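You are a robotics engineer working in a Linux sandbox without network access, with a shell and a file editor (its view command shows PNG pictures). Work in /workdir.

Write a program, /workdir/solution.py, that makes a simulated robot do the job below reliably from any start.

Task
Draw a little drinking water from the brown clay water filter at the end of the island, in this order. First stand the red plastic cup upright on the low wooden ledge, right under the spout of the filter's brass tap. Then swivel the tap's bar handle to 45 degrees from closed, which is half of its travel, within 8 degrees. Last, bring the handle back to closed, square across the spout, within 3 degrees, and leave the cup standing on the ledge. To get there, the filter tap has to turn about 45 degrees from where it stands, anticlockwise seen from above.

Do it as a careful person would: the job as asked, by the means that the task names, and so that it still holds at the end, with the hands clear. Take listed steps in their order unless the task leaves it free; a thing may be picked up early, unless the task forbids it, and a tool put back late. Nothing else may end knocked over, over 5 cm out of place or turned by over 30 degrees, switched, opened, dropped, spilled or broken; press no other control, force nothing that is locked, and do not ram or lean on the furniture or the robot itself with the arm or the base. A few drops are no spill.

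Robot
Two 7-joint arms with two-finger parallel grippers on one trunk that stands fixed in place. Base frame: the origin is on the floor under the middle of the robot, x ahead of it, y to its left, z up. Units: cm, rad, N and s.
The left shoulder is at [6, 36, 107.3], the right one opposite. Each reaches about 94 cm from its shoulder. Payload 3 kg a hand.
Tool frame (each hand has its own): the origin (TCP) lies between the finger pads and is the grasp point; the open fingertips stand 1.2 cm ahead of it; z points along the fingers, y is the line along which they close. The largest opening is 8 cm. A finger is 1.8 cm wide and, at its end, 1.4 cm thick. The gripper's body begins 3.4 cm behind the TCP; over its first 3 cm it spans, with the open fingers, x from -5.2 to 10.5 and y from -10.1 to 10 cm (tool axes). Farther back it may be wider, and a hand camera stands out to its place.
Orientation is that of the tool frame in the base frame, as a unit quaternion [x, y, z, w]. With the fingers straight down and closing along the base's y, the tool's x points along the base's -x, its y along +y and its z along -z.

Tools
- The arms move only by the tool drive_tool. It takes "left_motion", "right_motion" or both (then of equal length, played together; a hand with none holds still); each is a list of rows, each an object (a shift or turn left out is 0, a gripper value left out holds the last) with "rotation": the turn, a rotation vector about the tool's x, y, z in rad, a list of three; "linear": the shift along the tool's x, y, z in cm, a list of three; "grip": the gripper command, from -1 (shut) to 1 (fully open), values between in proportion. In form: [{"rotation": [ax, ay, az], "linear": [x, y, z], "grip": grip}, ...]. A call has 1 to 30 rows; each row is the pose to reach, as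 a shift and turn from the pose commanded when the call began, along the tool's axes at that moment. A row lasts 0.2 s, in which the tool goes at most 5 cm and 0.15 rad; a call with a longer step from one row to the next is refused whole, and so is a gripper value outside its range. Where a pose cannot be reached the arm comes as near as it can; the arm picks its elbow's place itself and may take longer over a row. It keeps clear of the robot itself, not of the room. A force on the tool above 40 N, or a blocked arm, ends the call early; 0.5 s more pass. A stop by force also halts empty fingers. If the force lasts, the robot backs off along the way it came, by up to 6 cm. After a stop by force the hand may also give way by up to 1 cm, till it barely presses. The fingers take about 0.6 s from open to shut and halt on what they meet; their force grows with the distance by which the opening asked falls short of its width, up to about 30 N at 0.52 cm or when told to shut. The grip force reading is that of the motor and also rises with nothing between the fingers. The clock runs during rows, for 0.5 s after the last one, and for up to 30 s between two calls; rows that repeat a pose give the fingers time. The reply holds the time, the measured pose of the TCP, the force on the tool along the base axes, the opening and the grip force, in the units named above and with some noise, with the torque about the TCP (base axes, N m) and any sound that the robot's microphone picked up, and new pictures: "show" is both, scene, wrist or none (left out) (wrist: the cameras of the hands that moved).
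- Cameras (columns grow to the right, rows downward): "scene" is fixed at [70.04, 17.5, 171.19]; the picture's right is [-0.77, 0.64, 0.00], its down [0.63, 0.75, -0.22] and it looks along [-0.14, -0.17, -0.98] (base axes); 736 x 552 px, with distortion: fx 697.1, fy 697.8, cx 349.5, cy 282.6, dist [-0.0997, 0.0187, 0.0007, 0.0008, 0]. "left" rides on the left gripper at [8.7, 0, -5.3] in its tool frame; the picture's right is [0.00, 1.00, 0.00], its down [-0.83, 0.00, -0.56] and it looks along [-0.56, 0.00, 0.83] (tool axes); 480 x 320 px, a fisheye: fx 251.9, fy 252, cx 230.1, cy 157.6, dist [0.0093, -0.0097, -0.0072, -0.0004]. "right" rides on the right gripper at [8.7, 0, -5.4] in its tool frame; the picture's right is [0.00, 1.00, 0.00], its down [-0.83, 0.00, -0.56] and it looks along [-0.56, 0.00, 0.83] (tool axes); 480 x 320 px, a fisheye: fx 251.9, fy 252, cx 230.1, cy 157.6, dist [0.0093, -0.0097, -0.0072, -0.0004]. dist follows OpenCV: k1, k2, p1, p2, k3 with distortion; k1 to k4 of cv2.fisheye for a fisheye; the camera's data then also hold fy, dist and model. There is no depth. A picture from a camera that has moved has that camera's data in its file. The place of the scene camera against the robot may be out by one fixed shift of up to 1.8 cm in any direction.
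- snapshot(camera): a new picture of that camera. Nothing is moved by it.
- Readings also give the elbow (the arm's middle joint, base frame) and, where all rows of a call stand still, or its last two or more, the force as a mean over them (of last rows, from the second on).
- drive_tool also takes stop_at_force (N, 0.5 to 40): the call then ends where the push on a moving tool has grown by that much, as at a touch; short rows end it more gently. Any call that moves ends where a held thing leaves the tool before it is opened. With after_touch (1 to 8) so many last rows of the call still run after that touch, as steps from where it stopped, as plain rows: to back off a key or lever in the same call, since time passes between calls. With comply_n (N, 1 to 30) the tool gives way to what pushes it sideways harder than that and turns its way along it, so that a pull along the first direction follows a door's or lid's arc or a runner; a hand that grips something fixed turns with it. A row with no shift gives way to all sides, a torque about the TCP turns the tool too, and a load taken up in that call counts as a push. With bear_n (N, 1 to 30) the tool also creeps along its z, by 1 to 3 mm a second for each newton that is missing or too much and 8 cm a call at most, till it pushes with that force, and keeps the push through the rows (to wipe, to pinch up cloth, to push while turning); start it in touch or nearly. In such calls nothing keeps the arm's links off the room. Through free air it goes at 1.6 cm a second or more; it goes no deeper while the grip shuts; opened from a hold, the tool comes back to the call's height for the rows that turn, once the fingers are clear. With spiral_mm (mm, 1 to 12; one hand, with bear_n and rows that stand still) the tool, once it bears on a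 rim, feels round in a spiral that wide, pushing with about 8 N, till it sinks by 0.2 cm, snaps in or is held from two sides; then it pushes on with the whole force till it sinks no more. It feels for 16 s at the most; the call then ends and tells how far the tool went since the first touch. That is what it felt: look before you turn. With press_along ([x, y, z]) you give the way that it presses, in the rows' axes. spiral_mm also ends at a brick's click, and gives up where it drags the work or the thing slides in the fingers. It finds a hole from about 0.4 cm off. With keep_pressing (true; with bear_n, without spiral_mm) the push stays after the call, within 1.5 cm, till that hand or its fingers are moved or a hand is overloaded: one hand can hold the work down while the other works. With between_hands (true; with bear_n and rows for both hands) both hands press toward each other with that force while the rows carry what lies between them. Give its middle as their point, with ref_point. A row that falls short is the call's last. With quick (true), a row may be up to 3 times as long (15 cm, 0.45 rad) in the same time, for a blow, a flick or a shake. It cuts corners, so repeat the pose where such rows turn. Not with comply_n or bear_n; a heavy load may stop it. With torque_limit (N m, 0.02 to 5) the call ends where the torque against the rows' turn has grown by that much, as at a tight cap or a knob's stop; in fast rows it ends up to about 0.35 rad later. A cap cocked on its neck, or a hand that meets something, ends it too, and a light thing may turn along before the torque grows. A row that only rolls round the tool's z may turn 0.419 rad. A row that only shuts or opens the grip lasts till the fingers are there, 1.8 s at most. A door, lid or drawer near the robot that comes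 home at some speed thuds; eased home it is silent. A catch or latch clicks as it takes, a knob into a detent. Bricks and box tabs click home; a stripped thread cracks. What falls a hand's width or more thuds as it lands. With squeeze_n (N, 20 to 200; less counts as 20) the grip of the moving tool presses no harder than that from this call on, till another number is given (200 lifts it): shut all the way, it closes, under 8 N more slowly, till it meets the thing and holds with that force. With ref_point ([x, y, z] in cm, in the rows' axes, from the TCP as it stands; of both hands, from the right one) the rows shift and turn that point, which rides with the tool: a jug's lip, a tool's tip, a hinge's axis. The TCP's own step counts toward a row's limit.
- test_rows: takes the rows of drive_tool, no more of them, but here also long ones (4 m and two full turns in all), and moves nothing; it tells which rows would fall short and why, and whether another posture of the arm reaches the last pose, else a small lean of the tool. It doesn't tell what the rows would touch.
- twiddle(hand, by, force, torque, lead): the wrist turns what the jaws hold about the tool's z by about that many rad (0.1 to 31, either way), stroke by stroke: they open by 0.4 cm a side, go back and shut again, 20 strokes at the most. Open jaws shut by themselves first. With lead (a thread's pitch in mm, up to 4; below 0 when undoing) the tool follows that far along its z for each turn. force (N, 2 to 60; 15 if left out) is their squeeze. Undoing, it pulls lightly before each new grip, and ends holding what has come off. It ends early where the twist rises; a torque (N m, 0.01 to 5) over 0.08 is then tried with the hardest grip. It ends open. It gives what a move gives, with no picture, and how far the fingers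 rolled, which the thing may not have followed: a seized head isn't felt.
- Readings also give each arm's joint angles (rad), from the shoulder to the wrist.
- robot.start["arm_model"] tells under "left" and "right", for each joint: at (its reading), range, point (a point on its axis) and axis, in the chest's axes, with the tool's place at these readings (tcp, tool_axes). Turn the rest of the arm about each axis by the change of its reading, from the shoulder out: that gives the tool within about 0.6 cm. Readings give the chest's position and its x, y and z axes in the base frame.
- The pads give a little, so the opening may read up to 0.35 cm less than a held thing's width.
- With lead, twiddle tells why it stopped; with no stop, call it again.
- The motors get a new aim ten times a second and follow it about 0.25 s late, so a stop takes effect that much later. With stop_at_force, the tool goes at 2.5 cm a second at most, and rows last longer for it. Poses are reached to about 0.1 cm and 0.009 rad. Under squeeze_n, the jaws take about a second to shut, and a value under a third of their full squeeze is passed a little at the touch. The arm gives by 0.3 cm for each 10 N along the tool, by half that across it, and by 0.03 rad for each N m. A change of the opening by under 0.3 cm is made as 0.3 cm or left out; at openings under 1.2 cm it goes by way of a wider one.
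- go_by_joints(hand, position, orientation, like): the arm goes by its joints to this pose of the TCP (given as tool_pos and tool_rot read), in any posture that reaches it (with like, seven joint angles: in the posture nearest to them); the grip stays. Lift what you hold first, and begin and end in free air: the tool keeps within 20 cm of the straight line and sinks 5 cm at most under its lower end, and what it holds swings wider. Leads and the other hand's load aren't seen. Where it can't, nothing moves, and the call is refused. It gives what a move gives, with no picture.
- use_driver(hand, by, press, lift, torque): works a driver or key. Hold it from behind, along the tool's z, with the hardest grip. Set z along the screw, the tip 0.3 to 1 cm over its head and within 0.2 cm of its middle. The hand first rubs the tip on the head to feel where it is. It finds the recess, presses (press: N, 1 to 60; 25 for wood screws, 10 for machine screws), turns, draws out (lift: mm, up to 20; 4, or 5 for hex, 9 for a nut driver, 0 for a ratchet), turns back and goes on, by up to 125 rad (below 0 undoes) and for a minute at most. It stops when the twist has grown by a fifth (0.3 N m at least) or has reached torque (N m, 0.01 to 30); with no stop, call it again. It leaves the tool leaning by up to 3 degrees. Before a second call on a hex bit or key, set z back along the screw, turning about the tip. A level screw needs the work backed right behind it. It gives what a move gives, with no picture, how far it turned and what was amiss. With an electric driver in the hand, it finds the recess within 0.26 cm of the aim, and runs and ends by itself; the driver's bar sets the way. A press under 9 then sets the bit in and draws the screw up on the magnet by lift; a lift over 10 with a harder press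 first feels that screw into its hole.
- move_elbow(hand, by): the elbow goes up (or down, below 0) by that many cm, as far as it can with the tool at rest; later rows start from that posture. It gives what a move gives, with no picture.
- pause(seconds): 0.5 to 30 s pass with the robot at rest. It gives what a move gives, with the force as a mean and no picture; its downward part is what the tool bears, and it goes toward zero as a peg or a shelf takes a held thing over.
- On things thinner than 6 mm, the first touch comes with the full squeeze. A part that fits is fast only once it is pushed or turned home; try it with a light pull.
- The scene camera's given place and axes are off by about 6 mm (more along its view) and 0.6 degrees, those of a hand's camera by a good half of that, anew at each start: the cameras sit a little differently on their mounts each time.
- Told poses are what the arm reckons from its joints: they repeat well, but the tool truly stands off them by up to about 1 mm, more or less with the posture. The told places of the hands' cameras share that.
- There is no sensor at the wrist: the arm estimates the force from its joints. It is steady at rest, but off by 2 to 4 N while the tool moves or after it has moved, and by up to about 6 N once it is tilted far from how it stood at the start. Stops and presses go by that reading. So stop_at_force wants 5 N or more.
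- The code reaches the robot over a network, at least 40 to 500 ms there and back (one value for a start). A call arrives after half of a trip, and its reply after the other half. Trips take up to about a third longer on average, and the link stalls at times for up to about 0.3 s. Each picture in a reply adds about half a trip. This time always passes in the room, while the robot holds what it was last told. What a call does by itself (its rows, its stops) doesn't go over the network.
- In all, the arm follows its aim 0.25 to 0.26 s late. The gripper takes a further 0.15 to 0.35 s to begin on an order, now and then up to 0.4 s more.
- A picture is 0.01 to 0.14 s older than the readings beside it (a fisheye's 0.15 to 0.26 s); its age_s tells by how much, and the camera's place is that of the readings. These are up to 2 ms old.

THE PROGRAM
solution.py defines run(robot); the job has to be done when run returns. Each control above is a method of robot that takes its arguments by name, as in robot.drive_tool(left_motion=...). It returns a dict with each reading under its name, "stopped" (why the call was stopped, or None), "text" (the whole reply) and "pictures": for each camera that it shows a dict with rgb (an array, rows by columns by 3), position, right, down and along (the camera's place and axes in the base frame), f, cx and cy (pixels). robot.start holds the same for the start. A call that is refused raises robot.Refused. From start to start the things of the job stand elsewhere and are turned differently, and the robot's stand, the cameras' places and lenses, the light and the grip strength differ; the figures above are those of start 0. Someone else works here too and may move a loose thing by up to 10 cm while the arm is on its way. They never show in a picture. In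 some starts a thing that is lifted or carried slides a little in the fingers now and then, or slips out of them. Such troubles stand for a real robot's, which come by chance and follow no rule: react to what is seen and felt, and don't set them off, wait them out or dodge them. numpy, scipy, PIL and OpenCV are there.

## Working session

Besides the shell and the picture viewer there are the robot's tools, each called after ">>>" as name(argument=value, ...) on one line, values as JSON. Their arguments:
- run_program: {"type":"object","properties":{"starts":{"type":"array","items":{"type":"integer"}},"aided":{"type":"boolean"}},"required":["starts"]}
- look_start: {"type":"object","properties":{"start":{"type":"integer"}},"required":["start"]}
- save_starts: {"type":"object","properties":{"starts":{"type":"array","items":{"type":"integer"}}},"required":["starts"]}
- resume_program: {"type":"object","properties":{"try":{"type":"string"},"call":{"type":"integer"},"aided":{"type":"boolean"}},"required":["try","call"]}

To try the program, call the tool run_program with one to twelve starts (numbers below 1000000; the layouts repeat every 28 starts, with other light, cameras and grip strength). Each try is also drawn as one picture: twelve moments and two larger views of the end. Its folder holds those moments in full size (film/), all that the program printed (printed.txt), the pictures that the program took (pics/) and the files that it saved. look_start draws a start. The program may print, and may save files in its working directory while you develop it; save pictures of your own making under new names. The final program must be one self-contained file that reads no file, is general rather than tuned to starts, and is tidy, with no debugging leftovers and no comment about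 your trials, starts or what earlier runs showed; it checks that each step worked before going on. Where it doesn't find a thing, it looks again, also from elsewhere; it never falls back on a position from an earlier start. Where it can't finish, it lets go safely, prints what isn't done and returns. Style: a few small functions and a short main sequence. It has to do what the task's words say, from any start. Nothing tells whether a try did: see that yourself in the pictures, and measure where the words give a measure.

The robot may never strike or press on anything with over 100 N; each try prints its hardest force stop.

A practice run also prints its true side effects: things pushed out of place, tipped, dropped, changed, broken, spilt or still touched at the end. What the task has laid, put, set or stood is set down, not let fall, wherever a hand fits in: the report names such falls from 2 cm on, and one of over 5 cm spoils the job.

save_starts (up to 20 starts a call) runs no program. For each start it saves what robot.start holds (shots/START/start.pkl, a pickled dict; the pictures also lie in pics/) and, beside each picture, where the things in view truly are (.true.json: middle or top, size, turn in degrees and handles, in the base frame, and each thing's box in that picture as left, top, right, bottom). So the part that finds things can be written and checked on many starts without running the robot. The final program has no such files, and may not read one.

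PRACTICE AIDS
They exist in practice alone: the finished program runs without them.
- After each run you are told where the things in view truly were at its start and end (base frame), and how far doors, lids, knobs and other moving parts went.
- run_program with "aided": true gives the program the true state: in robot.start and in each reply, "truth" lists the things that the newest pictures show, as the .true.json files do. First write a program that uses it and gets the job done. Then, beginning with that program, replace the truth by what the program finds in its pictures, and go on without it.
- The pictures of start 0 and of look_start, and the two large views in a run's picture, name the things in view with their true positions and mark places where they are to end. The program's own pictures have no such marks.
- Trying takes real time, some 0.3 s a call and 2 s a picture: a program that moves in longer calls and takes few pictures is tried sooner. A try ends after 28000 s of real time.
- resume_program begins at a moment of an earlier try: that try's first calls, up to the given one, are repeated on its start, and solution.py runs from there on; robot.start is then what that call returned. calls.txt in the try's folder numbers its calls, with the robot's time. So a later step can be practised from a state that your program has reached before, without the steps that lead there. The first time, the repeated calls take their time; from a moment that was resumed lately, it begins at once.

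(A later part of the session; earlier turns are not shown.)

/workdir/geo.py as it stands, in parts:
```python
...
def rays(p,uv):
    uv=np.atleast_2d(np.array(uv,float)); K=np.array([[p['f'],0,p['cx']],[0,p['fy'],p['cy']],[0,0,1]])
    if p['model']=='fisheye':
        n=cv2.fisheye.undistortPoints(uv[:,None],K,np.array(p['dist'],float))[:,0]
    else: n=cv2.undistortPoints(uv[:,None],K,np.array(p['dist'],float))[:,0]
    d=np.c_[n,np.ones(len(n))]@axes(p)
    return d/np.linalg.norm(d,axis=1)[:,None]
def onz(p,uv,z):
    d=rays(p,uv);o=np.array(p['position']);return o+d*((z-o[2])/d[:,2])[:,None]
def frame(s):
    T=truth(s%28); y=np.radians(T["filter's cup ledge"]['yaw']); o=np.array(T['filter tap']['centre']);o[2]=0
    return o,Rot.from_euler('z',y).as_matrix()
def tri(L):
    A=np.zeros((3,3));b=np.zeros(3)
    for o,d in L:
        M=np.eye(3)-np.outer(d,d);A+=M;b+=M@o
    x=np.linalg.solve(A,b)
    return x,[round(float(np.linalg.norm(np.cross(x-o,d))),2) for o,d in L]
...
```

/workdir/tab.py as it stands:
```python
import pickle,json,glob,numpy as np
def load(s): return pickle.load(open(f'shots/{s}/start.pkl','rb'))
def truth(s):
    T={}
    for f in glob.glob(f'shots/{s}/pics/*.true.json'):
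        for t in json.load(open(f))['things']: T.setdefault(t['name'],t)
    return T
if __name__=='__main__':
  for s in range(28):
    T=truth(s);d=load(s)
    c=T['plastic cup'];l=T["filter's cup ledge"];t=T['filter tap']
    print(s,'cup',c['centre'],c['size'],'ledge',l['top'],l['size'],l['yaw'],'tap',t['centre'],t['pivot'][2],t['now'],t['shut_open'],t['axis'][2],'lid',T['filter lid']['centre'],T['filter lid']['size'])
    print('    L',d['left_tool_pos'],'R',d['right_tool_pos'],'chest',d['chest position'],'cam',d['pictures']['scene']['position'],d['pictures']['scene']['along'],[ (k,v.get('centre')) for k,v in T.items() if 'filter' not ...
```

View /workdir/pics/w.png

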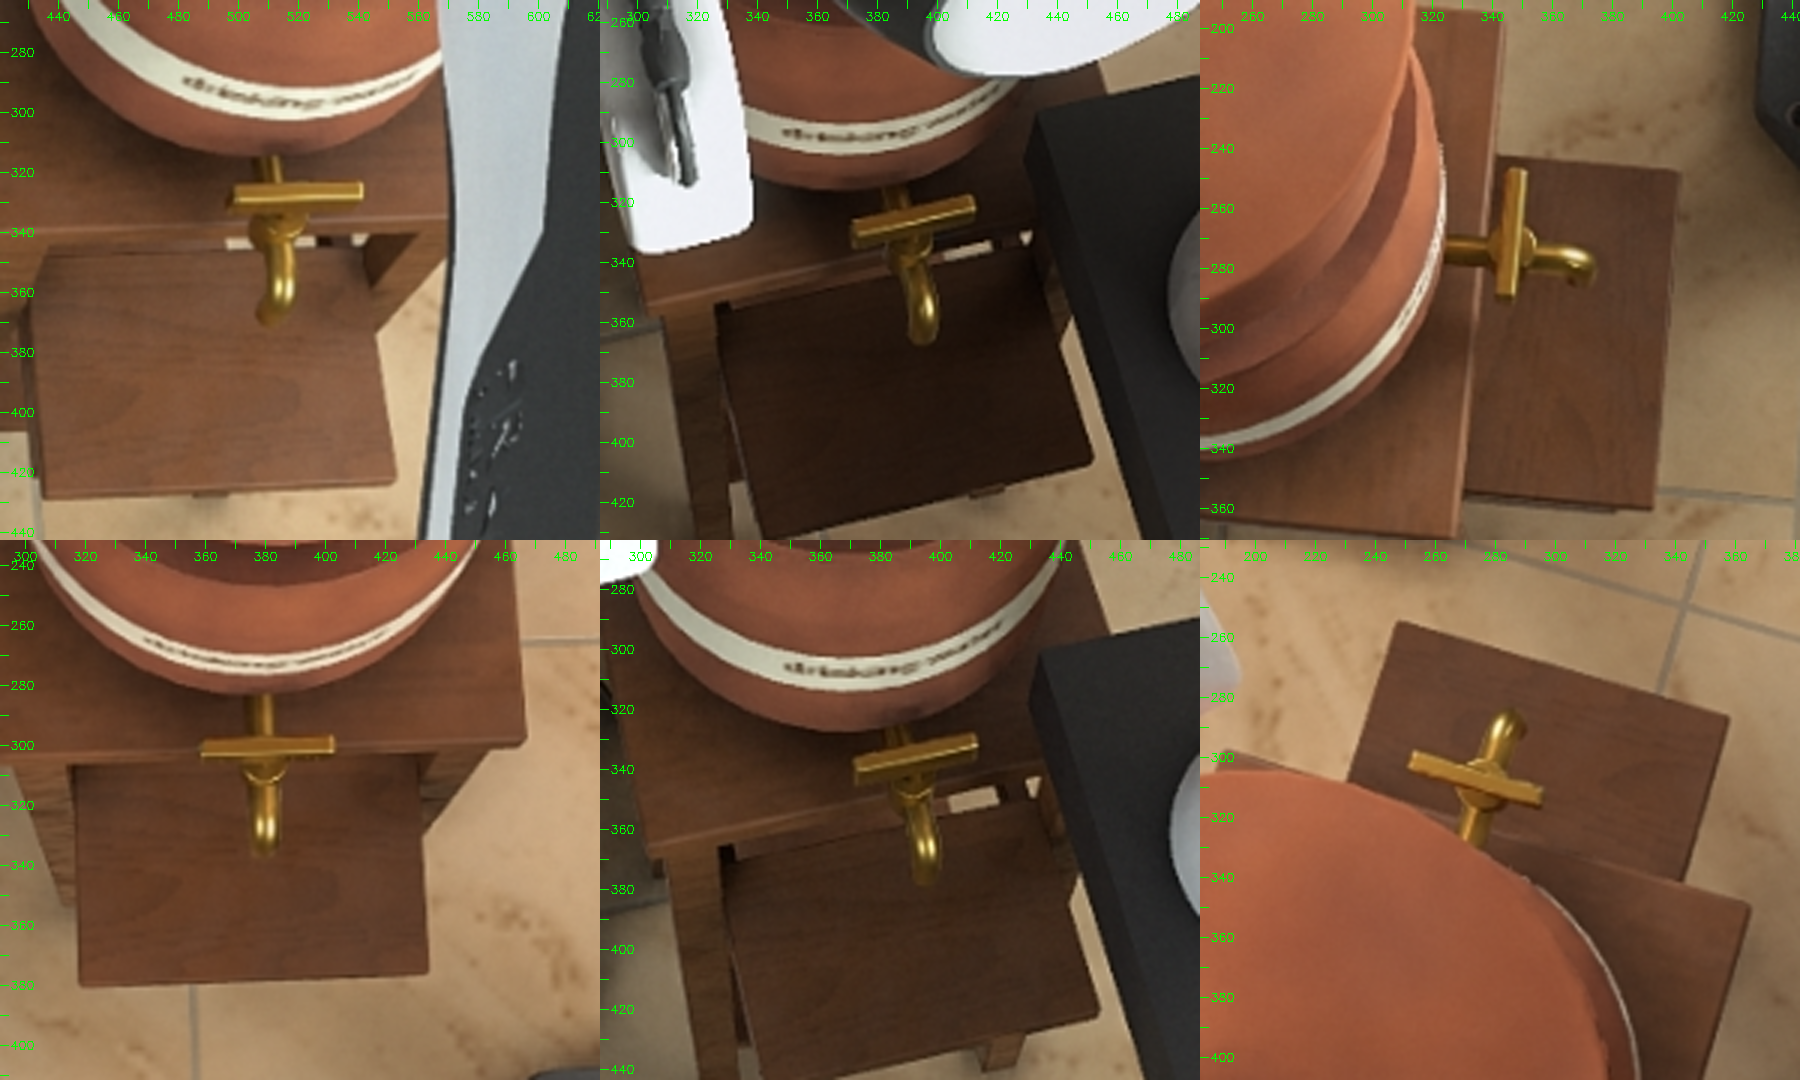

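```bash
cd /workdir; cat > s4.py <<'E'
from geo import *
def uvz(s,P):
    o,R=frame(s);return np.round((np.atleast_2d(P)-o)@R,1)
p=load(5)['pictures']['scene']
print('ledge',uvz(5,onz(p,[[318,380],[434,375]],52.6)))
print('bar',uvz(5,onz(p,[[359,302],[402.5,299.5]],74.3)))
print('spout',uvz(5,onz(p,[[380,336]],69)))
p=load(22)['pictures']['scene']
print('ledge',uvz(22,onz(p,[[434,428],[552,423]],52.6)))
print('counter',uvz(22,onz(p,[[404,294],[0,303],[384,0]],91.5)))
print('shaver base',uvz(22,onz(p,[[296,223],[93,225]],93)))
L=[]
for s,uv in [(5,[466,299]),(27,[365,349])]:
    pass
o1,R1=frame(5);o2,R2=frame(0)
def ray(s,uv):
    p=load(s)['pictures']['scene'];o,R=frame(s);return (p['position']-o)@R, rays(p,uv)[0]@R
print('stand left corner',tri([ray(1,[303,357]),ray(9,[305,368]),ray(27,[365,349]),ray(0,[326,370])]))
for s,uv in [(1,[432,291]),(9,[433,302])]:
    p=load(s)['pictures']['scene'];print('plate',onz(p,uv,74))
p=load(1)['pictures']['scene'];print('plate',onz(p,[[506,552],[520,271]],74))
p=load(0)['pictures']['scene'];print('plate',onz(p,[[414,0],[608,203]],74))
p=load(4)['pictures']['scene'];print('plate',onz(p,[[64,497],[607,531]],74))
E
python3 s4.py
cat > kin.py <<'E'
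import numpy as np
from scipy.spatial.transform import Rotation as Rot
from scipy.optimize import least_squares
from tab import load
M=load(0)['arm_model']; CH=np.array([0,0,107.3])
def fk(hand,q,all=False):
    m=M[hand];R=np.eye(3);t=np.zeros(3);pts=[];ax=[]
    for p,a,d in zip(m['point'],m['axis'],np.array(q)-m['at']):
        a=np.array(a)/np.linalg.norm(a);p=np.array(p)
        pts.append(R@p+t+CH);ax.append(R@a)
        Rj=Rot.from_rotvec(a*d).as_matrix()
        t=t+R@(p-Rj@p);R=R@Rj
    P=R@np.array(m['tcp'])+t+CH;A=R@np.array(m['tool_axes']).T
    return (P,A,np.array(pts),np.array(ax)) if all else (P,A)
def ik(hand,P,A,q0,w=0.02,it=100):
    lo,hi=np.array(M[hand]['range']).T;lo=lo+.05;hi=hi-.05;q=np.clip(q0,lo,hi)
    for i in range(it):
        p,a,pts,ax=fk(hand,q,True)
        e=np.r_[(P-p)/30,Rot.from_matrix(A@a.T).as_rotvec()]
        if np.linalg.norm(e)<1e-3: return q,True
        J=np.vstack([np.cross(ax,p-pts).T/30,ax.T])
        for _ in range(3):
            dq=J.T@np.linalg.solve(J@J.T+1e-3*np.eye(6),e)
            bad=((q<=lo)&(dq<0))|((q>=hi)&(dq>0))
            if not bad.any():break
            J[:,bad]=0
        dq*=min(1,.3/max(1e-9,np.abs(dq).max()))
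        q=np.clip(q+dq,lo,hi)
    return q,False
def tool(head,pitch,roll=0):
    h,p=np.radians([head,pitch]);z=np.array([np.cos(h)*np.cos(p),np.sin(h)*np.cos(p),-np.sin(p)])
    y=np.array([np.sin(h),-np.cos(h),0]);x=np.cross(y,z)
    return np.c_[x,y,z]@Rot.from_euler('z',roll,degrees=True).as_matrix()
if __name__=='__main__':
    print(tool(0,0),tool(0,90))
    d=load(1)
    for h in('left','right'):print(fk(h,d[h+'_joint angles']),d[h+'_tool_pos'])
E
python3 kin.py
```

```text
ledge [[-6.8 12.  52.6]
 [-6.6 -7.8 52.6]]
bar [[ 1.9  5.1 74.3]
 [ 2.1 -1.2 74.3]]
spout [[-2.2  2.  69. ]]
ledge [[-7.2 12.3 52.6]
 [-7.3 -7.7 52.6]]
counter [[-0.2 19.6 91.5]
 [ 0.5 69.  91.5]
 [49.3 19.  91.5]]
shaver base [[ 9.3 32.4 93. ]
 [10.1 57.9 93. ]]
stand left corner (array([ 1.11717355, 13.41740352, 67.1368414 ]), [0.33, 0.24, 0.39, 0.37])
plate [[ 16.05865557 -49.62667064  74.        ]]
plate [[ 15.77482257 -49.51259956  74.        ]]
plate [[ 17.26130072 -10.24272304  74.        ]
 [  1.45530469 -49.66861741  74.        ]]
plate [[ 18.65068936 -27.85118837  74.        ]
 [ 18.99153166  16.38308462  74.        ]]
plate [[ 16.26355461  51.32549556  74.        ]
 [ 16.91786861 -48.6482426   74.        ]]
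[[ 0.  0.  1.]
 [ 0. -1.  0.]
 [ 1.  0.  0.]] [[ 1.000000e+00  0.000000e+00  6.123234e-17]
 [ 0.000000e+00 -1.000000e+00  0.000000e+00]
 [ 6.123234e-17  0.000000e+00 -1.000000e+00]]
(array([ 58.7629306 ,  -4.22851355, 114.68939549]), array([[-9.99999947e-01,  5.02583868e-04, -1.17763764e-04],
       [ 5.02542870e-04,  9.99999813e-01,  3.48247461e-04],
       [ 1.17938765e-04,  3.48188205e-04, -1.00000001e+00]])) [58.76, -4.23, 114.7]
(array([ 36.99352354, -39.68206814, 112.73306322]), array([[-0.99999847,  0.00123625,  0.00131262],
       [ 0.00123789,  0.99999856,  0.00122869],
       [-0.00131114,  0.00123039, -0.99999841]])) [37.01, -39.73, 112.74]
```

```bash
cd /workdir; cat > post.py <<'E'
from kin import *
from geo import frame
np.set_printoptions(precision=2,suppress=True,linewidth=170)
def clear(pts,P,A,o,R):
    sh,el,wr=pts[0],pts[3],pts[4]
    S=[(sh+(el-sh)*t,7) for t in (.5,.75,1)]+[(el+(wr-el)*t,7) for t in (.25,.5,.75,1)]+[(P-A[:,2]*d,5.5) for d in (12,17,22,26)]
    out=[]
    def box(p,lo,hi): return np.linalg.norm(np.maximum(0,np.maximum(np.array(lo)-p,p-np.array(hi))))
    for c,r in S:
        f=(c-o)@R
        d=[np.hypot(max(0,np.hypot(f[0]-15,f[1])-12),max(0,f[2]-106)),box(f,[0,-13.5,0],[30,13.5,67]),box(f,[-1.5,17.5,0],[90,200,91.5]),box(f,[8,31,0],[30,66,120]),box(c,[-30,-50,70],[17,50,74]),box(f,[-9,-10,40],[5,10,52.6])]
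        out.append(np.array(d)-r)
    return np.min(out,0)
keys={'view':([-22,5,92],-20,30),'precup':([-10,25,98],0,0),'cup':([6.5,25,98],0,0),'preplace':([-18,5,61],-20,0),'place':([-4,0,59],-20,0),'tap':([-2,2,74],-45,10)}
rng=np.random.default_rng(0)
for s,hand in[(0,'left'),(2,'left'),(1,'right'),(3,'right')]:
    o,R=frame(s);print('start',s,hand)
    for k,(p,h,pi) in keys.items():
        P=o+R@np.array(p);A=R@tool(h,pi);sol=[]
        lo,hi=np.array(M[hand]['range']).T
        for i in range(60):
            q,ok=ik(hand,P,A,rng.uniform(lo,hi))
            if ok:
                _,_,pts,_=fk(hand,q,True);c=clear(pts,P,A,o,R)
                sol.append((min(np.minimum(q-lo,hi-q).min()*10,c.min(),6)+pts[3][2]*.01,q,pts[3],c.min()))
        sol.sort(key=lambda x:-x[0])
        print(' ',k,len(sol))
        for x in sol[:5]:print('     %.1f'%x[0],x[1],x[2],round(x[3],1))
E
python3 post.py
```

```text
start 0 left
  view 39
     5.8 [-1.43  1.13  1.18  2.58 -2.38 -0.06 -2.43] [ 17.92  64.53 117.85] 25.3
     5.1 [ 1.72 -0.92 -1.51  2.65  2.1   0.02 -0.13] [ 17.74  59.32 126.92] 26.7
     5.0 [ 1.66 -1.21 -1.99  2.65 -2.1   0.02 -2.81] [ 16.13  66.03 115.22] 22.2
     4.9 [ 1.75 -1.03 -1.6   2.55  2.49 -0.08 -0.65] [ 18.99  61.3  123.35] 26.7
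     4.8 [ 1.64 -1.24 -1.99  2.67 -2.04  0.05 -2.88] [ 15.57  66.43 114.31] 21.7
  precup 22
     7.4 [-0.14  0.3   0.14  2.32  2.26  1.18  0.37] [ 23.06  37.29 135.12] 16.0
     7.3 [-0.46  0.33  0.46  2.31  2.22  1.11  0.32] [ 23.08  40.34 134.8 ] 16.0
     7.3 [-0.67  0.38  0.68  2.3   2.19  1.05  0.28] [ 23.08  42.94 134.27] 16.0
     7.3 [-0.72  0.4   0.73  2.29  2.18  1.03  0.27] [ 23.06  43.62 134.09] 16.0
     7.3 [-0.82  0.44  0.83  2.29  2.16  0.99  0.24] [ 23.06  45.22 133.59] 16.0
  cup 24
     3.4 [ 0.37  0.59 -0.18  1.84  2.47  1.03  0.51] [ 29.26  28.63 129.01] 2.1
     3.4 [ 0.38  0.59 -0.19  1.84  2.47  1.03  0.51] [ 29.21  28.45 129.01] 2.1
     3.4 [ 0.64  0.64 -0.49  1.86  2.55  1.11  0.62] [ 28.16  24.26 128.23] 2.1
     3.4 [-0.52  0.84  0.89  1.76  2.2   0.63  0.12] [ 32.58  43.97 124.53] 2.1
     3.4 [ 2.59 -0.87 -2.22  1.75  2.19  0.61  0.1 ] [ 32.72  44.66 123.98] 2.1
  preplace 19
     5.2 [ 0.44  1.31 -0.27  2.11  2.34  1.94 -0.  ] [ 36.39  24.04 107.67] 14.0
     5.2 [-0.33  1.31  0.26  2.05  1.8   1.37 -0.26] [ 37.53  44.53 107.6 ] 15.3
     5.2 [-0.35  1.32  0.27  2.05  1.78  1.35 -0.26] [ 37.37  45.1  107.46] 15.3
     5.0 [ 0.51  1.33 -0.31  2.11  2.4   1.99  0.04] [ 35.64  22.29 107.17] 13.7
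     4.2 [ 0.65  1.38 -0.39  2.13  2.55  2.07  0.13] [ 33.67  18.71 105.83] 12.7
  place 15
     4.5 [ 0.31  1.35  0.05  1.78  2.33  1.52 -0.03] [ 36.95  25.62 106.05] 3.5
     3.9 [ 0.6   1.37 -0.17  1.81  2.58  1.68  0.13] [ 33.68  18.73 105.77] 3.5
     3.1 [-0.23  1.52  0.5   1.73  1.89  1.11 -0.23] [ 38.02  39.3  101.74] 3.5
     1.6 [-2.3  -1.43  2.8   1.83  2.81  1.78  0.29] [ 29.65  13.68 104.19] 3.5
     1.5 [ 2.81 -1.58 -2.55  1.72  1.79  1.01 -0.26] [ 37.32  41.84 100.07] 3.5
  tap 19
     7.1 [ 0.39  0.92 -0.08  1.92  1.86  1.37  0.31] [ 34.15  25.28 119.93] 5.9
     7.1 [ 0.76  1.   -0.47  1.94  2.09  1.62  0.4 ] [ 30.68  17.52 118.07] 5.9
     7.1 [ 0.81  1.02 -0.51  1.95  2.12  1.65  0.42] [ 30.2   16.66 117.66] 5.9
     7.0 [ 0.88  1.06 -0.58  1.95  2.18  1.7   0.45] [ 29.27  15.15 116.82] 5.9
     5.3 [-0.55  1.31  0.9   1.94  1.09  0.59  0.39] [ 36.6   46.99 110.45] 5.9
start 2 left
  view 31
     4.6 [ 1.72 -0.19 -1.15  2.72  2.36  0.54  0.24] [ 13.84  37.63 138.97] 25.0
     4.4 [ 1.47 -0.13 -0.89  2.73  2.35  0.59  0.31] [ 12.48  35.75 139.31] 25.0
     4.4 [ 1.16 -0.1  -0.57  2.74  2.34  0.62  0.35] [ 11.54  34.47 139.45] 25.0
     4.3 [ 0.79 -0.09 -0.2   2.74  2.33  0.65  0.39] [ 10.79  33.45 139.51] 25.0
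     4.2 [ 0.33 -0.09  0.27  2.75  2.33  0.68  0.42] [  9.96  32.34 139.51] 25.0
  precup 22
     6.0 [-0.91  0.61  1.15  2.32  2.4   0.82 -0.09] [ 24.84  47.85 131.21] 16.0
     5.9 [-0.88  0.58  1.12  2.33  2.4   0.85 -0.06] [ 24.63  46.87 131.83] 16.0
     5.9 [ 2.27 -0.57 -2.03  2.33  2.41  0.85 -0.06] [ 24.59  46.66 131.95] 16.0
     5.8 [-1.1   1.12  1.37  2.24  2.4   0.49 -0.52] [ 26.55  58.28 119.47] 16.0
     5.8 [-0.81  0.51  1.05  2.34  2.42  0.89 -0.01] [ 24.22  44.81 132.94] 16.0
  cup 14
     3.4 [ 0.45  0.58 -0.06  1.82  2.64  0.91  0.36] [ 28.09  25.93 129.15] 2.1
     3.4 [0.38 0.58 0.02 1.82 2.63 0.9  0.33] [ 28.49  26.86 129.15] 2.1
     3.4 [0.14 0.61 0.29 1.8  2.58 0.83 0.22] [ 29.97  30.31 128.75] 2.1
     3.4 [-0.38  0.86  0.91  1.75  2.47  0.61 -0.12] [ 33.77  39.92 124.05] 2.1
     3.3 [ 2.55 -1.26 -1.86  1.66  2.46  0.36 -0.56] [ 36.03  46.48 114.74] 2.1
  preplace 33
     5.7 [ 0.33  1.27  0.03  2.1   2.34  1.71 -0.18] [ 36.78  25.2  108.91] 11.8
     5.6 [ 0.22  1.28  0.1   2.09  2.26  1.64 -0.24] [ 37.68  28.18 108.65] 12.1
     5.3 [ 0.05  1.3   0.21  2.08  2.14  1.52 -0.31] [ 38.49  32.72 107.83] 12.1
     4.2 [-0.26  1.41  0.42  2.05  1.94  1.27 -0.41] [ 38.16  41.19 104.93] 12.1
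     3.9 [ 0.64  1.28 -0.16  2.13  2.58  1.88 -0.01] [ 32.96  17.6  108.56] 10.5
  place 15
     4.5 [ 0.46  1.38  0.15  1.7   2.49  1.43 -0.08] [ 34.67  20.5  105.18] 3.5
     3.7 [ 0.58  1.37  0.05  1.71  2.6   1.49 -0.01] [ 33.05  17.77 105.58] 3.5
     3.4 [ 0.14  1.49  0.43  1.66  2.23  1.23 -0.25] [ 37.37  28.25 102.51] 3.5
     2.1 [ 0.76  1.37 -0.1   1.73  2.75  1.56  0.11] [ 30.1   14.02 105.56] 3.5
     1.7 [ 0.82  1.37 -0.14  1.73  2.8   1.58  0.14] [ 29.17  13.05 105.45] 3.5
  tap 20
     7.1 [ 0.58  0.93 -0.05  1.88  2.05  1.27  0.32] [ 31.59  19.76 119.49] 5.9
     7.1 [ 0.64  0.94 -0.11  1.89  2.08  1.31  0.33] [ 30.91  18.72 119.44] 5.9
     7.1 [ 0.74  0.95 -0.22  1.89  2.14  1.37  0.36] [ 29.68  16.9  119.19] 5.9
     7.1 [ 0.76  0.95 -0.24  1.89  2.15  1.38  0.37] [ 29.42  16.55 119.13] 5.9
     7.1 [ 0.77  0.95 -0.25  1.89  2.16  1.38  0.37] [ 29.29  16.36 119.07] 5.9
start 1 right
  view 25
     6.8 [-0.67  0.61  1.46  2.49 -0.68  1.84  0.19] [ 25.93 -41.41 132.6 ] 10.6
     6.6 [-0.56  0.29  1.34  2.52 -0.52  1.66 -0.02] [ 19.37 -34.91 137.08] 15.1
     6.5 [-0.5   0.22  1.28  2.52 -0.49  1.63 -0.07] [ 17.85 -33.43 137.62] 16.0
     6.5 [-0.39  0.16  1.18  2.53 -0.45  1.61 -0.11] [ 16.45 -32.08 137.99] 16.7
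     6.4 [ 0.77  0.06  0.02  2.54 -0.37  1.55 -0.21] [ 13.07 -28.84 138.37] 18.5
  precup 21
     7.3 [ 0.47  0.32  0.04  2.28 -1.13  1.83 -0.47] [ 21.81 -27.62 134.62] 16.0
     7.3 [ 0.33  0.33  0.18  2.28 -1.15  1.87 -0.46] [ 22.47 -28.75 134.56] 15.8
     7.3 [-0.17  0.42  0.7   2.26 -1.25  2.03 -0.4 ] [ 25.32 -33.8  133.54] 13.4
     7.3 [-0.44  0.58  1.01  2.25 -1.34  2.21 -0.36] [ 27.96 -38.61 131.33] 10.8
     7.3 [ 1.51  0.59 -1.03  2.32 -0.85  1.46 -0.67] [ 14.45 -15.5  131.28] 16.0
  cup 24
     3.5 [ 0.39  0.22 -0.26  2.46 -1.43  1.58 -0.47] [ 20.38 -32.43 136.4 ] 2.1
     3.5 [ 0.56  0.23 -0.44  2.46 -1.41  1.54 -0.47] [ 20.21 -31.17 136.31] 2.1
     3.5 [-2.47 -0.25  2.59  2.46 -1.39  1.52 -0.48] [ 20.08 -30.3  136.21] 2.1
     3.5 [ 0.75  0.26 -0.63  2.47 -1.38  1.5  -0.48] [ 19.98 -29.62 136.12] 2.1
     3.5 [-2.3  -0.28  2.42  2.47 -1.36  1.47 -0.49] [ 19.83 -28.66 135.96] 2.1
  preplace 23
     5.4 [ 0.92  1.3  -0.12  1.85 -0.33  1.53 -0.11] [ 26.58 -10.65 107.92] 9.9
     5.4 [ 0.63  1.3   0.1   1.83 -0.56  1.63  0.07] [ 31.83 -16.02 107.88] 12.2
     5.3 [ 0.59  1.3   0.13  1.82 -0.59  1.65  0.1 ] [ 32.52 -16.94 107.72] 12.5
     5.2 [ 1.06  1.32 -0.22  1.86 -0.22  1.5  -0.2 ] [ 23.58  -8.48 107.35] 8.5
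     4.4 [ 0.28  1.39  0.38  1.79 -0.83  1.83  0.27] [ 36.32 -24.   105.46] 11.1
  place 27
     4.5 [ 0.51  1.33 -0.02  2.09 -0.74  1.35  0.17] [ 34.53 -20.11 106.85] 3.5
     4.5 [ 0.45  1.33  0.02  2.09 -0.78  1.38  0.21] [ 35.31 -21.61 106.81] 3.5
     4.5 [ 0.95  1.38 -0.25  2.13 -0.34  1.15 -0.11] [ 26.48 -10.63 105.4 ] 3.5
     4.5 [ 0.98  1.39 -0.26  2.13 -0.31  1.14 -0.13] [ 25.97 -10.24 105.24] 3.5
     3.9 [ 1.17  1.44 -0.34  2.14 -0.1   1.1  -0.29] [ 21.14  -7.3  103.58] 3.1
  tap 15
     7.1 [ 0.16  0.74  0.02  2.44 -0.62  1.37  0.03] [ 33.08 -31.43 124.97] 5.9
     7.1 [ 0.41  0.75 -0.18  2.46 -0.49  1.29 -0.08] [ 31.82 -26.29 124.78] 5.9
     7.0 [ 0.47  0.76 -0.22  2.46 -0.45  1.27 -0.11] [ 31.43 -25.05 124.62] 5.9
     6.8 [ 1.32  1.15 -0.74  2.47  0.27  1.2  -0.74] [ 19.08  -7.02 114.75] 5.9
     6.8 [ 1.31  1.14 -0.73  2.47  0.25  1.19 -0.73] [ 19.33  -7.2  115.01] 5.9
start 3 right
  view 24
     2.7 [-1.1  -1.04  1.69  2.69  2.72  0.87  1.3 ] [  0.71  -7.62 122.56] 26.7
     2.5 [ 1.62 -1.55 -1.81  2.67 -2.72  0.79 -1.95] [ 15.66 -67.16 105.89] 23.4
     2.4 [ 2.09  1.28 -1.42  2.71  2.74  0.96  1.52] [ -1.98  -5.32 115.16] 25.6
     2.3 [-1.19 -0.49  1.64  2.64  2.77  0.66  0.74] [  7.92 -18.58 134.86] 26.7
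     2.2 [-1.19 -0.48  1.64  2.63  2.77  0.65  0.73] [  8.07 -18.85 135.01] 26.7
  precup 0
  cup 0
  preplace 32
     4.1 [-0.25  1.36  0.33  2.07  2.56  1.62 -0.42] [ 38.17 -41.54 106.26] 11.6
     3.8 [ 1.14  1.46 -0.44  2.07 -2.56  1.62  0.57] [ 22.72  -8.21 103.52] 7.8
     3.7 [-0.49  1.46  0.46  2.04  2.38  1.48 -0.56] [ 36.17 -47.86 103.37] 11.6
     3.4 [-0.16  1.33  0.28  2.08  2.63  1.66 -0.36] [ 38.52 -39.04 107.08] 11.6
     3.3 [ 1.22  1.5  -0.48  2.06 -2.5   1.58  0.62] [ 20.7   -7.26 102.35] 7.1
  place 20
     2.7 [ 0.94  1.56 -0.5   1.55 -2.7   1.31  0.43] [ 27.93 -12.79 100.44] 3.5
     2.1 [ 0.88  1.53 -0.45  1.56 -2.75  1.34  0.39] [ 29.08 -13.7  101.26] 3.5
     2.0 [ 0.02  1.46  0.3   1.56  2.77  1.34 -0.23] [ 38.22 -32.92 102.93] 3.5
     1.8 [ 0.85  1.51 -0.42  1.56 -2.78  1.35  0.37] [ 29.66 -14.22 101.62] 3.5
     1.7 [-0.34  1.65  0.63  1.52  2.43  1.15 -0.49] [ 36.8  -41.72  98.06] 3.5
  tap 12
     6.8 [ 1.2   1.16 -0.69  1.79 -2.25  0.74  0.19] [ 22.16  -8.44 114.04] 5.7
     5.9 [ 0.89  0.99 -0.35  1.83 -2.39  0.94 -0.01] [ 27.48 -13.89 118.08] 5.9
     5.6 [ 0.82  0.97 -0.28  1.84 -2.42  0.98 -0.05] [ 28.45 -15.12 118.55] 5.9
     5.3 [-1.79 -1.31  2.28  1.76 -2.18  0.59  0.31] [ 18.95  -6.17 110.33] 5.0
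     5.0 [-1.96 -1.14  2.48  1.79 -2.26  0.75  0.17] [ 22.61  -8.81 114.49] 5.9
```

```bash
cd /workdir; cat > base.py <<'E'
import numpy as np, pickle
from scipy.spatial.transform import Rotation as Rot
np.set_printoptions(precision=2,suppress=True,linewidth=170)
def tool(h,p):
    h,p=np.radians([h,p]);z=np.array([np.cos(h)*np.cos(p),np.sin(h)*np.cos(p),-np.sin(p)])
    y=np.array([np.sin(h),-np.cos(h),0]);return Rot.from_matrix(np.c_[np.cross(y,z),y,z])
class Arm:
    def __init__(s,robot,hand): s.r=robot;s.h=hand;s.last=robot.start;s.log=[]
    def pose(s): return np.array(s.last[s.h+'_tool_pos']),Rot.from_quat(s.last[s.h+'_tool_rot'])
    def rows(s,P,R,step=3.0,grip=None):
        p,r=s.pose();lin=r.inv().apply(P-p);rv=(r.inv()*R).as_rotvec()
        n=int(max(1,np.ceil(max(np.linalg.norm(lin)/step,np.linalg.norm(rv)/0.12))))
        rows=[dict(linear=(lin*t).tolist(),rotation=(rv*t).tolist()) for t in np.arange(1,n+1)/n]
        if grip is not None:
            for x in rows:x['grip']=grip
        return rows
    def say(s,tag,P=None,R=None):
        d=s.last;h=s.h;p,r=s.pose()
        e='' if P is None else 'err %s %.3f'%(p-P,(r.inv()*R).magnitude())
        print(tag,'t',d['time_s'],p,e,'q',d[h+'_joint angles'],'elb',d[h+'_elbow'],'F',d[h+'_ft_force'],'gap',d[h+'_finger_gap'],d[h+'_finger_force'],d['stopped'])
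        extra=[l for l in d['text'].split('\n') if not l.startswith(('left_','right_','time_s','chest'))]
        if extra:print('    ',extra)
    def go(s,P,R,tag='',step=3.0,grip=None,**k):
        s.last=s.r.drive_tool(**{s.h+'_motion':s.rows(P,R,step,grip)},**k);s.say(tag,P,R);return s.last
    def grip(s,g,**k):
        s.last=s.r.drive_tool(**{s.h+'_motion':[dict(grip=g)]},**k);s.say('grip')
    def joints(s,P,R,like):
        s.last=s.r.go_by_joints(hand=s.h,position=list(map(float,P)),orientation=R.as_quat().tolist(),like=like);s.say('joints',P,R)
    def snap(s,tag,cam=None):
        d=s.r.snapshot(camera=cam or s.h);p=d['pictures'][cam or s.h]
        s.log.append((tag,p,{k:v for k,v in s.last.items() if k!='pictures'}));pickle.dump(s.log,open('log_%s.pkl'%s.h,'wb'));return p
E
cat base.py > solution.py; cat >> solution.py <<'E'
def run(robot):
    T={}
    tr=robot.start['truth']
    print(type(tr), tr if not isinstance(tr,list) else len(tr))
    for t in tr:T[t['name']]=t
    yaw=T["filter's cup ledge"]['yaw'];o=np.array(T['filter tap']['centre']);o[2]=0
    F=Rot.from_euler('z',yaw,degrees=True)
    W=lambda *p:o+F.apply(p)
    w=W(-15,15,0);hand='left' if w[1]>0 else 'right'
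    DOWN=Rot.from_quat([0,1,0,0])
    arms={h:Arm(robot,h) for h in('left','right')}
    for h,a in arms.items():
        p,r=a.pose();a.go(np.r_[p[:2],132],DOWN,'up')
    for h,a in arms.items():
        a.go(np.array([45,40 if h=='left' else -40,135]),DOWN,'park')
    a=arms[hand];a.snap('scene','scene')
    sg=1 if hand=='left' else -1
    a.joints(W(-18,15,118),tool(yaw-35,20),[0.5,0.5,0,2.0,2.0*sg,1.3,0]);a.snap('high')
    for tag,p,h,pi in[('v1',(-16,10,92),-35,20),('v2',(-10,8,80),-45,10),('v3',(-6,6,77),-45,10),('v4',(-12,5,76),-22,0),('v5',(-14,5,66),-22,0),('v6',(-14,5,60),-22,0),('v7',(-20,12,80),-25,0),('v8',(-14,30,102),-20,0),('v9',(-4,29,99),-20,0)]:
        a.go(W(*p),tool(yaw+h,pi),tag);a.snap(tag)
        if tag in('v3','v6','v9'):a.snap(tag+'s','scene')
E
```

```text
(no output)
```

>>> run_program(starts=[22], aided=true)

```text
start 22: the program ran to its end; ended at 31 s after 28 calls; force stops 0; side effects: none; picture: runs/005_start22/film.png
truly, at the start (base frame, cm): plastic cup middle [58.7, 14.8, 96.3], turned 45.0 degrees; filter's cup ledge top [68.9, -10.3, 52.6], turned 45.0 degrees; filter tap middle [71.4, -7.8, 73.7], turned to 0.0 degrees (shut 0.0, open 90.0); ice shaver disc middle [52.0, 35.0, 109.5], turned to 0.0 degrees (shut 0.0, open 360.0); ice shaver pusher middle [51.5, 35.4, 113.1], turned to -0.0 degrees (shut 0.0, open 115.0); ice shaver middle [53.7, 36.1, 104.0], turned -45.0 degrees; filter lid middle [82.0, 2.8, 105.5], turned 45.0 degrees; filter's top pot middle [82.0, 2.8, 95.5], turned 45.0 degrees; ice shaver wheel middle [46.6, 49.6, 112.2], turned to 0.0 degrees (shut 0.0, open 360.0); plastic cup middle [67.5, 54.8, 96.3], turned 45.0 degrees; dry coconut middle [89.1, 49.5, 97.0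], turned 45.0 degrees
truly, at the end (base frame, cm): plastic cup middle [58.7, 14.8, 96.3], turned 45.0 degrees; filter's cup ledge top [68.9, -10.3, 52.6], turned 45.0 degrees; filter tap middle [71.4, -7.8, 73.7], turned to 0.0 degrees (shut 0.0, open 90.0); ice shaver pusher middle [51.5, 35.4, 113.1], turned to -0.0 degrees (shut 0.0, open 115.0); ice shaver wheel middle [46.6, 49.6, 112.2], turned to 0.0 degrees (shut 0.0, open 360.0); ice shaver disc middle [52.0, 35.0, 109.5], turned to 0.0 degrees (shut 0.0, open 360.0); ice shaver middle [53.7, 36.1, 104.0], turned -45.0 degrees; filter lid middle [82.0, 2.8, 105.5], turned 45.0 degrees; filter's top pot middle [82.0, 2.8, 95.5], turned 45.0 degrees
truly, parts that move: filter tap turns from 0 (shut) to 90 (open) degrees: 0 at the start, 0 to 0 on the way, 0 at the end; ice shaver disc turns from 0 (shut) to 360 (open) degrees: 0 at the start, 0 to 0 on the way, 0 at the end; ice shaver pusher turns from 0 (shut) to 115 (open) degrees: -0 at the start, -0 to -0 on the way, -0 at the end; ice shaver wheel turns from 0 (shut) to 360 (open) degrees: 0 at the start, 0 to 0 on the way, 0 at the end; market scale plate slides from -3 (shut) to 22 (open) mm: -0 at the start, -0 to -0 on the way, -0 at the end
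t the tool's z of: [2.269, -4.887]"]
joints t 12.2 [ 48.09  -9.92 117.95] err [ 0.02  0.   -0.05] 0.003 q [0.276, -0.518, 0.215, 2.539, -1.878, 0.243, -1.054] elb [-2.79, -36.7, 138.71] F [4.1, 1.8, -1.1] gap 8.01 0.2 None
v1 t 15.0 [ 52.91 -12.04  92.02] err [-0.11  0.    0.02] 0.002 q [0.391, 0.115, 0.159, 2.564, -2.639, 0.81, -0.246] elb [16.38, -30.3, 137.71] F [3.0, 1.5, -0.7] gap 8.01 0.0 None
     ["right joints allow a turn about the tool's z of: [2.269, -3.316]"]
v2 t 16.9 [58.62 -9.21 80.04] err [-0.05  0.    0.04] 0.005 q [0.469, 0.648, 0.164, 2.279, -2.494, 1.269, -0.218] elb [28.19, -23.19, 127.61] F [4.1, 1.5, -1.3] gap 8.01 0.1 None
     ["right joints allow a turn about the tool's z of: [2.618, -4.712]"]
v3 t 18.2 [62.97 -7.86 76.99] err [ 0.06 -0.06 -0.01] 0.005 q [0.463, 0.791, 0.14, 2.094, -2.539, 1.234, -0.23] elb [30.71, -22.4, 123.7] F [4.6, 1.8, -0.6] gap 8.01 0.0 None
     ["right joints allow a turn about the tool's z of: [2.618, -4.363]"]
v4 t 20.2 [ 59.35 -12.74  76.05] err [-0.03  0.01  0.05] 0.010 q [0.988, 0.908, -0.44, 2.302, -2.861, 1.482, 0.333] elb [25.2, -13.31, 120.9] F [5.6, 0.0, -0.5] gap 8.01 0.0 None
     ["right joints allow a turn about the tool's z of: [1.745, -4.712]"]
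v5 t 21.9 [ 57.94 -14.09  65.97] err [-0.02  0.07 -0.03] 0.009 q [1.14, 1.295, -0.476, 2.108, -2.602, 1.515, 0.508] elb [23.01, -8.08, 108.81] F [4.2, 1.2, 0.0] gap 8.01 0.0 None
     ["right joints allow a turn about the tool's z of: [1.745, -4.538]"]
v6 t 23.3 [ 58.05 -14.18  59.93] err [ 0.09 -0.02 -0.07] 0.005 q [1.08, 1.457, -0.426, 1.939, -2.576, 1.534, 0.485] elb [24.19, -9.21, 103.4] F [5.2, 2.2, -0.2] gap 8.01 0.1 None
     ["right joints allow a turn about the tool's z of: [1.745, -4.363]"]
v7 t 26.1 [ 48.72 -13.4   80.  ] err [-0.05  0.06  0.  ] 0.007 q [1.389, 0.794, -0.555, 2.615, -2.566, 1.503, 0.414] elb [15.21, -9.81, 124.49] F [5.5, 0.1, -1.2] gap 8.01 0.1 None
     ["right joints allow a turn about the tool's z of: [1.92, -4.712]"]
v8 t 29.0 [ 40.4    3.51 102.08] err [ 0.11 -0.    0.08] 0.006 q [1.635, -0.075, -0.602, 2.676, -2.477, 1.166, -0.349] elb [10.41, -31.29, 139.3] F [4.7, 1.2, -1.1] gap 8.01 0.0 None
     ["right joints allow a turn about the tool's z of: [2.443, -3.316]"]
v9 t 30.8 [48.08  9.9  98.96] err [ 0.01  0.02 -0.04] 0.001 q [1.616, 0.311, -0.661, 2.334, -2.496, 1.0, -0.162] elb [10.29, -19.9, 135.41] F [6.1, 0.4, -1.2] gap 8.01 0.0 None
     ["right joints allow a turn about the tool's z of: [2.269, -4.712]"]
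```

```bash
cd /workdir; ls runs/005_start22 runs/005_start22/*/; head -20 runs/005_start22/printed.txt | cut -c1-300; cat runs/005_start22/calls.txt | cut -c1-150
cat > mont.py <<'E'
import sys,glob,cv2,numpy as np
def mont(files,out,cols=4,size=(480,320),label=True):
    ims=[]
    for f in files:
        im=cv2.imread(f) if isinstance(f,str) else f
        im=cv2.resize(im,size,interpolation=cv2.INTER_AREA if im.shape[1]>size[0] else cv2.INTER_CUBIC)
        if label and isinstance(f,str):cv2.putText(im,f.split('/')[1][:16]+' '+f.split('/')[-1][:9],(3,14),0,.45,(0,255,0))
        ims.append(im)
    while len(ims)%cols:ims.append(ims[0]*0)
    cv2.imwrite(out,np.vstack([np.hstack(ims[i:i+cols]) for i in range(0,len(ims),cols)]))
if __name__=='__main__':
    fs=sorted(f for f in glob.glob(sys.argv[1]+'/pics/*.png') if 'scene' not in f and '000_' not in f)
    mont(fs,'pics/w.png')
E
python3 mont.py runs/005_start22
```

```text
runs/005_start22:
calls.txt
film
film.png
log_right.pkl
pics
printed.txt
solution.py

runs/005_start22/film/:
00_0s.png
01_6s.png
02_6s.png
03_9s.png
04_15s.png
05_19s.png
06_19s.png
07_24s.png
08_29s.png
09_31s.png
10_31s.png
11_31s.png

runs/005_start22/pics/:
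000_left.json
000_left.png
000_right.json
000_right.png
000_scene.json
000_scene.png
006_scene.json
006_scene.png
008_right.json
008_right.png
011_right.json
011_right.png
013_right.json
013_right.png
015_right.json
015_right.png
016_scene.json
016_scene.png
018_right.json
018_right.png
020_right.json
020_right.png
022_right.json
022_right.png
023_scene.json
023_scene.png
025_right.json
025_right.png
028_right.json
028_right.png
030_right.json
030_right.png
031_scene.json
031_scene.png
<class 'list'> 11
up t 2.0 [ 64.58  18.87 131.97] err [ 0.01  0.06 -0.03] 0.002 q [0.209, 0.293, 0.103, 1.028, -0.031, 1.82, 0.3] elb [22.52, 31.6, 135.19] F [-1.0, 0.6, 1.0] gap 8.01 0.1 None
     ["left joints allow a turn about the tool's z of: [4.014, -1.745]"]
up t 3.5 [ 58.3  -19.72 132.02] err [0.01 0.   0.02] 0.002 q [0.208, 0.031, 0.096, 1.384, -0.003, 1.723, 0.304] elb [14.9, -33.3, 138.6] F [0.2, -1.3, 0.3] gap 8.01 0.1 None
     ["right joints allow a turn about the tool's z of: [1.745, -3.84]"]
park t 6.2 [ 45.02  39.95 135.07] err [ 0.02 -0.05  0.07] 0.003 q [0.033, -0.424, -0.094, 1.777, -0.037, 1.785, -0.063] elb [0.5, 36.92, 139.49] F [-1.8, 1.7, 1.0] gap 8.01 0.1 None
     ["left joints allow a turn about the tool's z of: [4.887, -2.269]"]
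park t 8.7 [ 44.99 -39.99 134.98] err [-0.01  0.01 -0.02] 0.003 q [0.065, -0.428, -0.117, 1.782, -0.047, 1.782, -0.052] elb [0.38, -37.3, 139.39] F [-0.4, -1.7, -0.7] gap 8.01 0.0 None
     ["right joints allow a turn about the tool's z of: [2.269, -4.887]"]
joints t 12.2 [ 48.09  -9.92 117.95] err [ 0.02  0.   -0.05] 0.003 q [0.276, -0.518, 0.215, 2.539, -1.878, 0.243, -1.054] elb [-2.79, -36.7, 138.71] F [4.1, 1.8, -1.1] gap 8.01 0.2 None
v1 t 15.0 [ 52.91 -12.04  92.02] err [-0.11  0.    0.02] 0.002 q [0.391, 0.115, 0.159, 2.564, -2.639, 0.81, -0.246] elb [16.38, -30.3, 137.71] F [3.0, 1.5, -0.7] gap 8.01 0.0 None
     ["right joints allow a turn about the tool's z of: [2.269, -3.316]"]
v2 t 16.9 [58.62 -9.21 80.04] err [-0.05  0.    0.04] 0.005 q [0.469, 0.648, 0.164, 2.279, -2.494, 1.269, -0.218] elb [28.19, -23.19, 127.61] F [4.1, 1.5, -1.3] gap 8.01 0.1 None
     ["right joints allow a turn about the tool's z of: [2.618, -4.712]"]
v3 t 18.2 [62.97 -7.86 76.99] err [ 0.06 -0.06 -0.01] 0.005 q [0.463, 0.791, 0.14, 2.094, -2.539, 1.234, -0.23] elb [30.71, -22.4, 123.7] F [4.6, 1.8, -0.6] gap 8.01 0.0 None
     ["right joints allow a turn about the tool's z of: [2.618, -4.363]"]
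v4 t 20.2 [ 59.35 -12.74  76.05] err [-0.03  0.01  0.05] 0.010 q [0.988, 0.908, -0.44, 2.302, -2.861, 1.482, 0.333] elb [25.2, -13.31, 120.9] F [5.6, 0.0, -0.5] gap 8.01 0.0 None
     ["right joints allow a turn about the tool's z of: [1.745, -4.712]"]
v5 t 21.9 [ 57.94 -14.09  65.97] err [-0.02  0.07 -0.03] 0.009 q [1.14, 1.295, -0.476, 2.108, -2.602, 1.515, 0.508] elb [23.01, -8.08, 108.81] F [4.2, 1.2, 0.0] gap 8.01 0.0 None
     ["right joints allow a turn about the tool's z of: [1.745, -4.538]"]
1 2.0 s drive_tool
2 3.5 s drive_tool
3 6.2 s drive_tool
4 8.7 s drive_tool
5 8.8 s snapshot
6 12.2 s go_by_joints
7 12.4 s snapshot
8 15.0 s drive_tool
9 15.1 s snapshot
10 16.9 s drive_tool
11 17.1 s snapshot
12 18.2 s drive_tool
13 18.4 s snapshot
14 18.6 s snapshot
15 20.2 s drive_tool
16 20.4 s snapshot
17 21.9 s drive_tool
18 22.1 s snapshot
19 23.3 s drive_tool
20 23.4 s snapshot
21 23.7 s snapshot
22 26.1 s drive_tool
23 26.3 s snapshot
24 29.0 s drive_tool
25 29.2 s snapshot
26 30.8 s drive_tool
27 30.9 s snapshot
28 31.2 s snapshot
```

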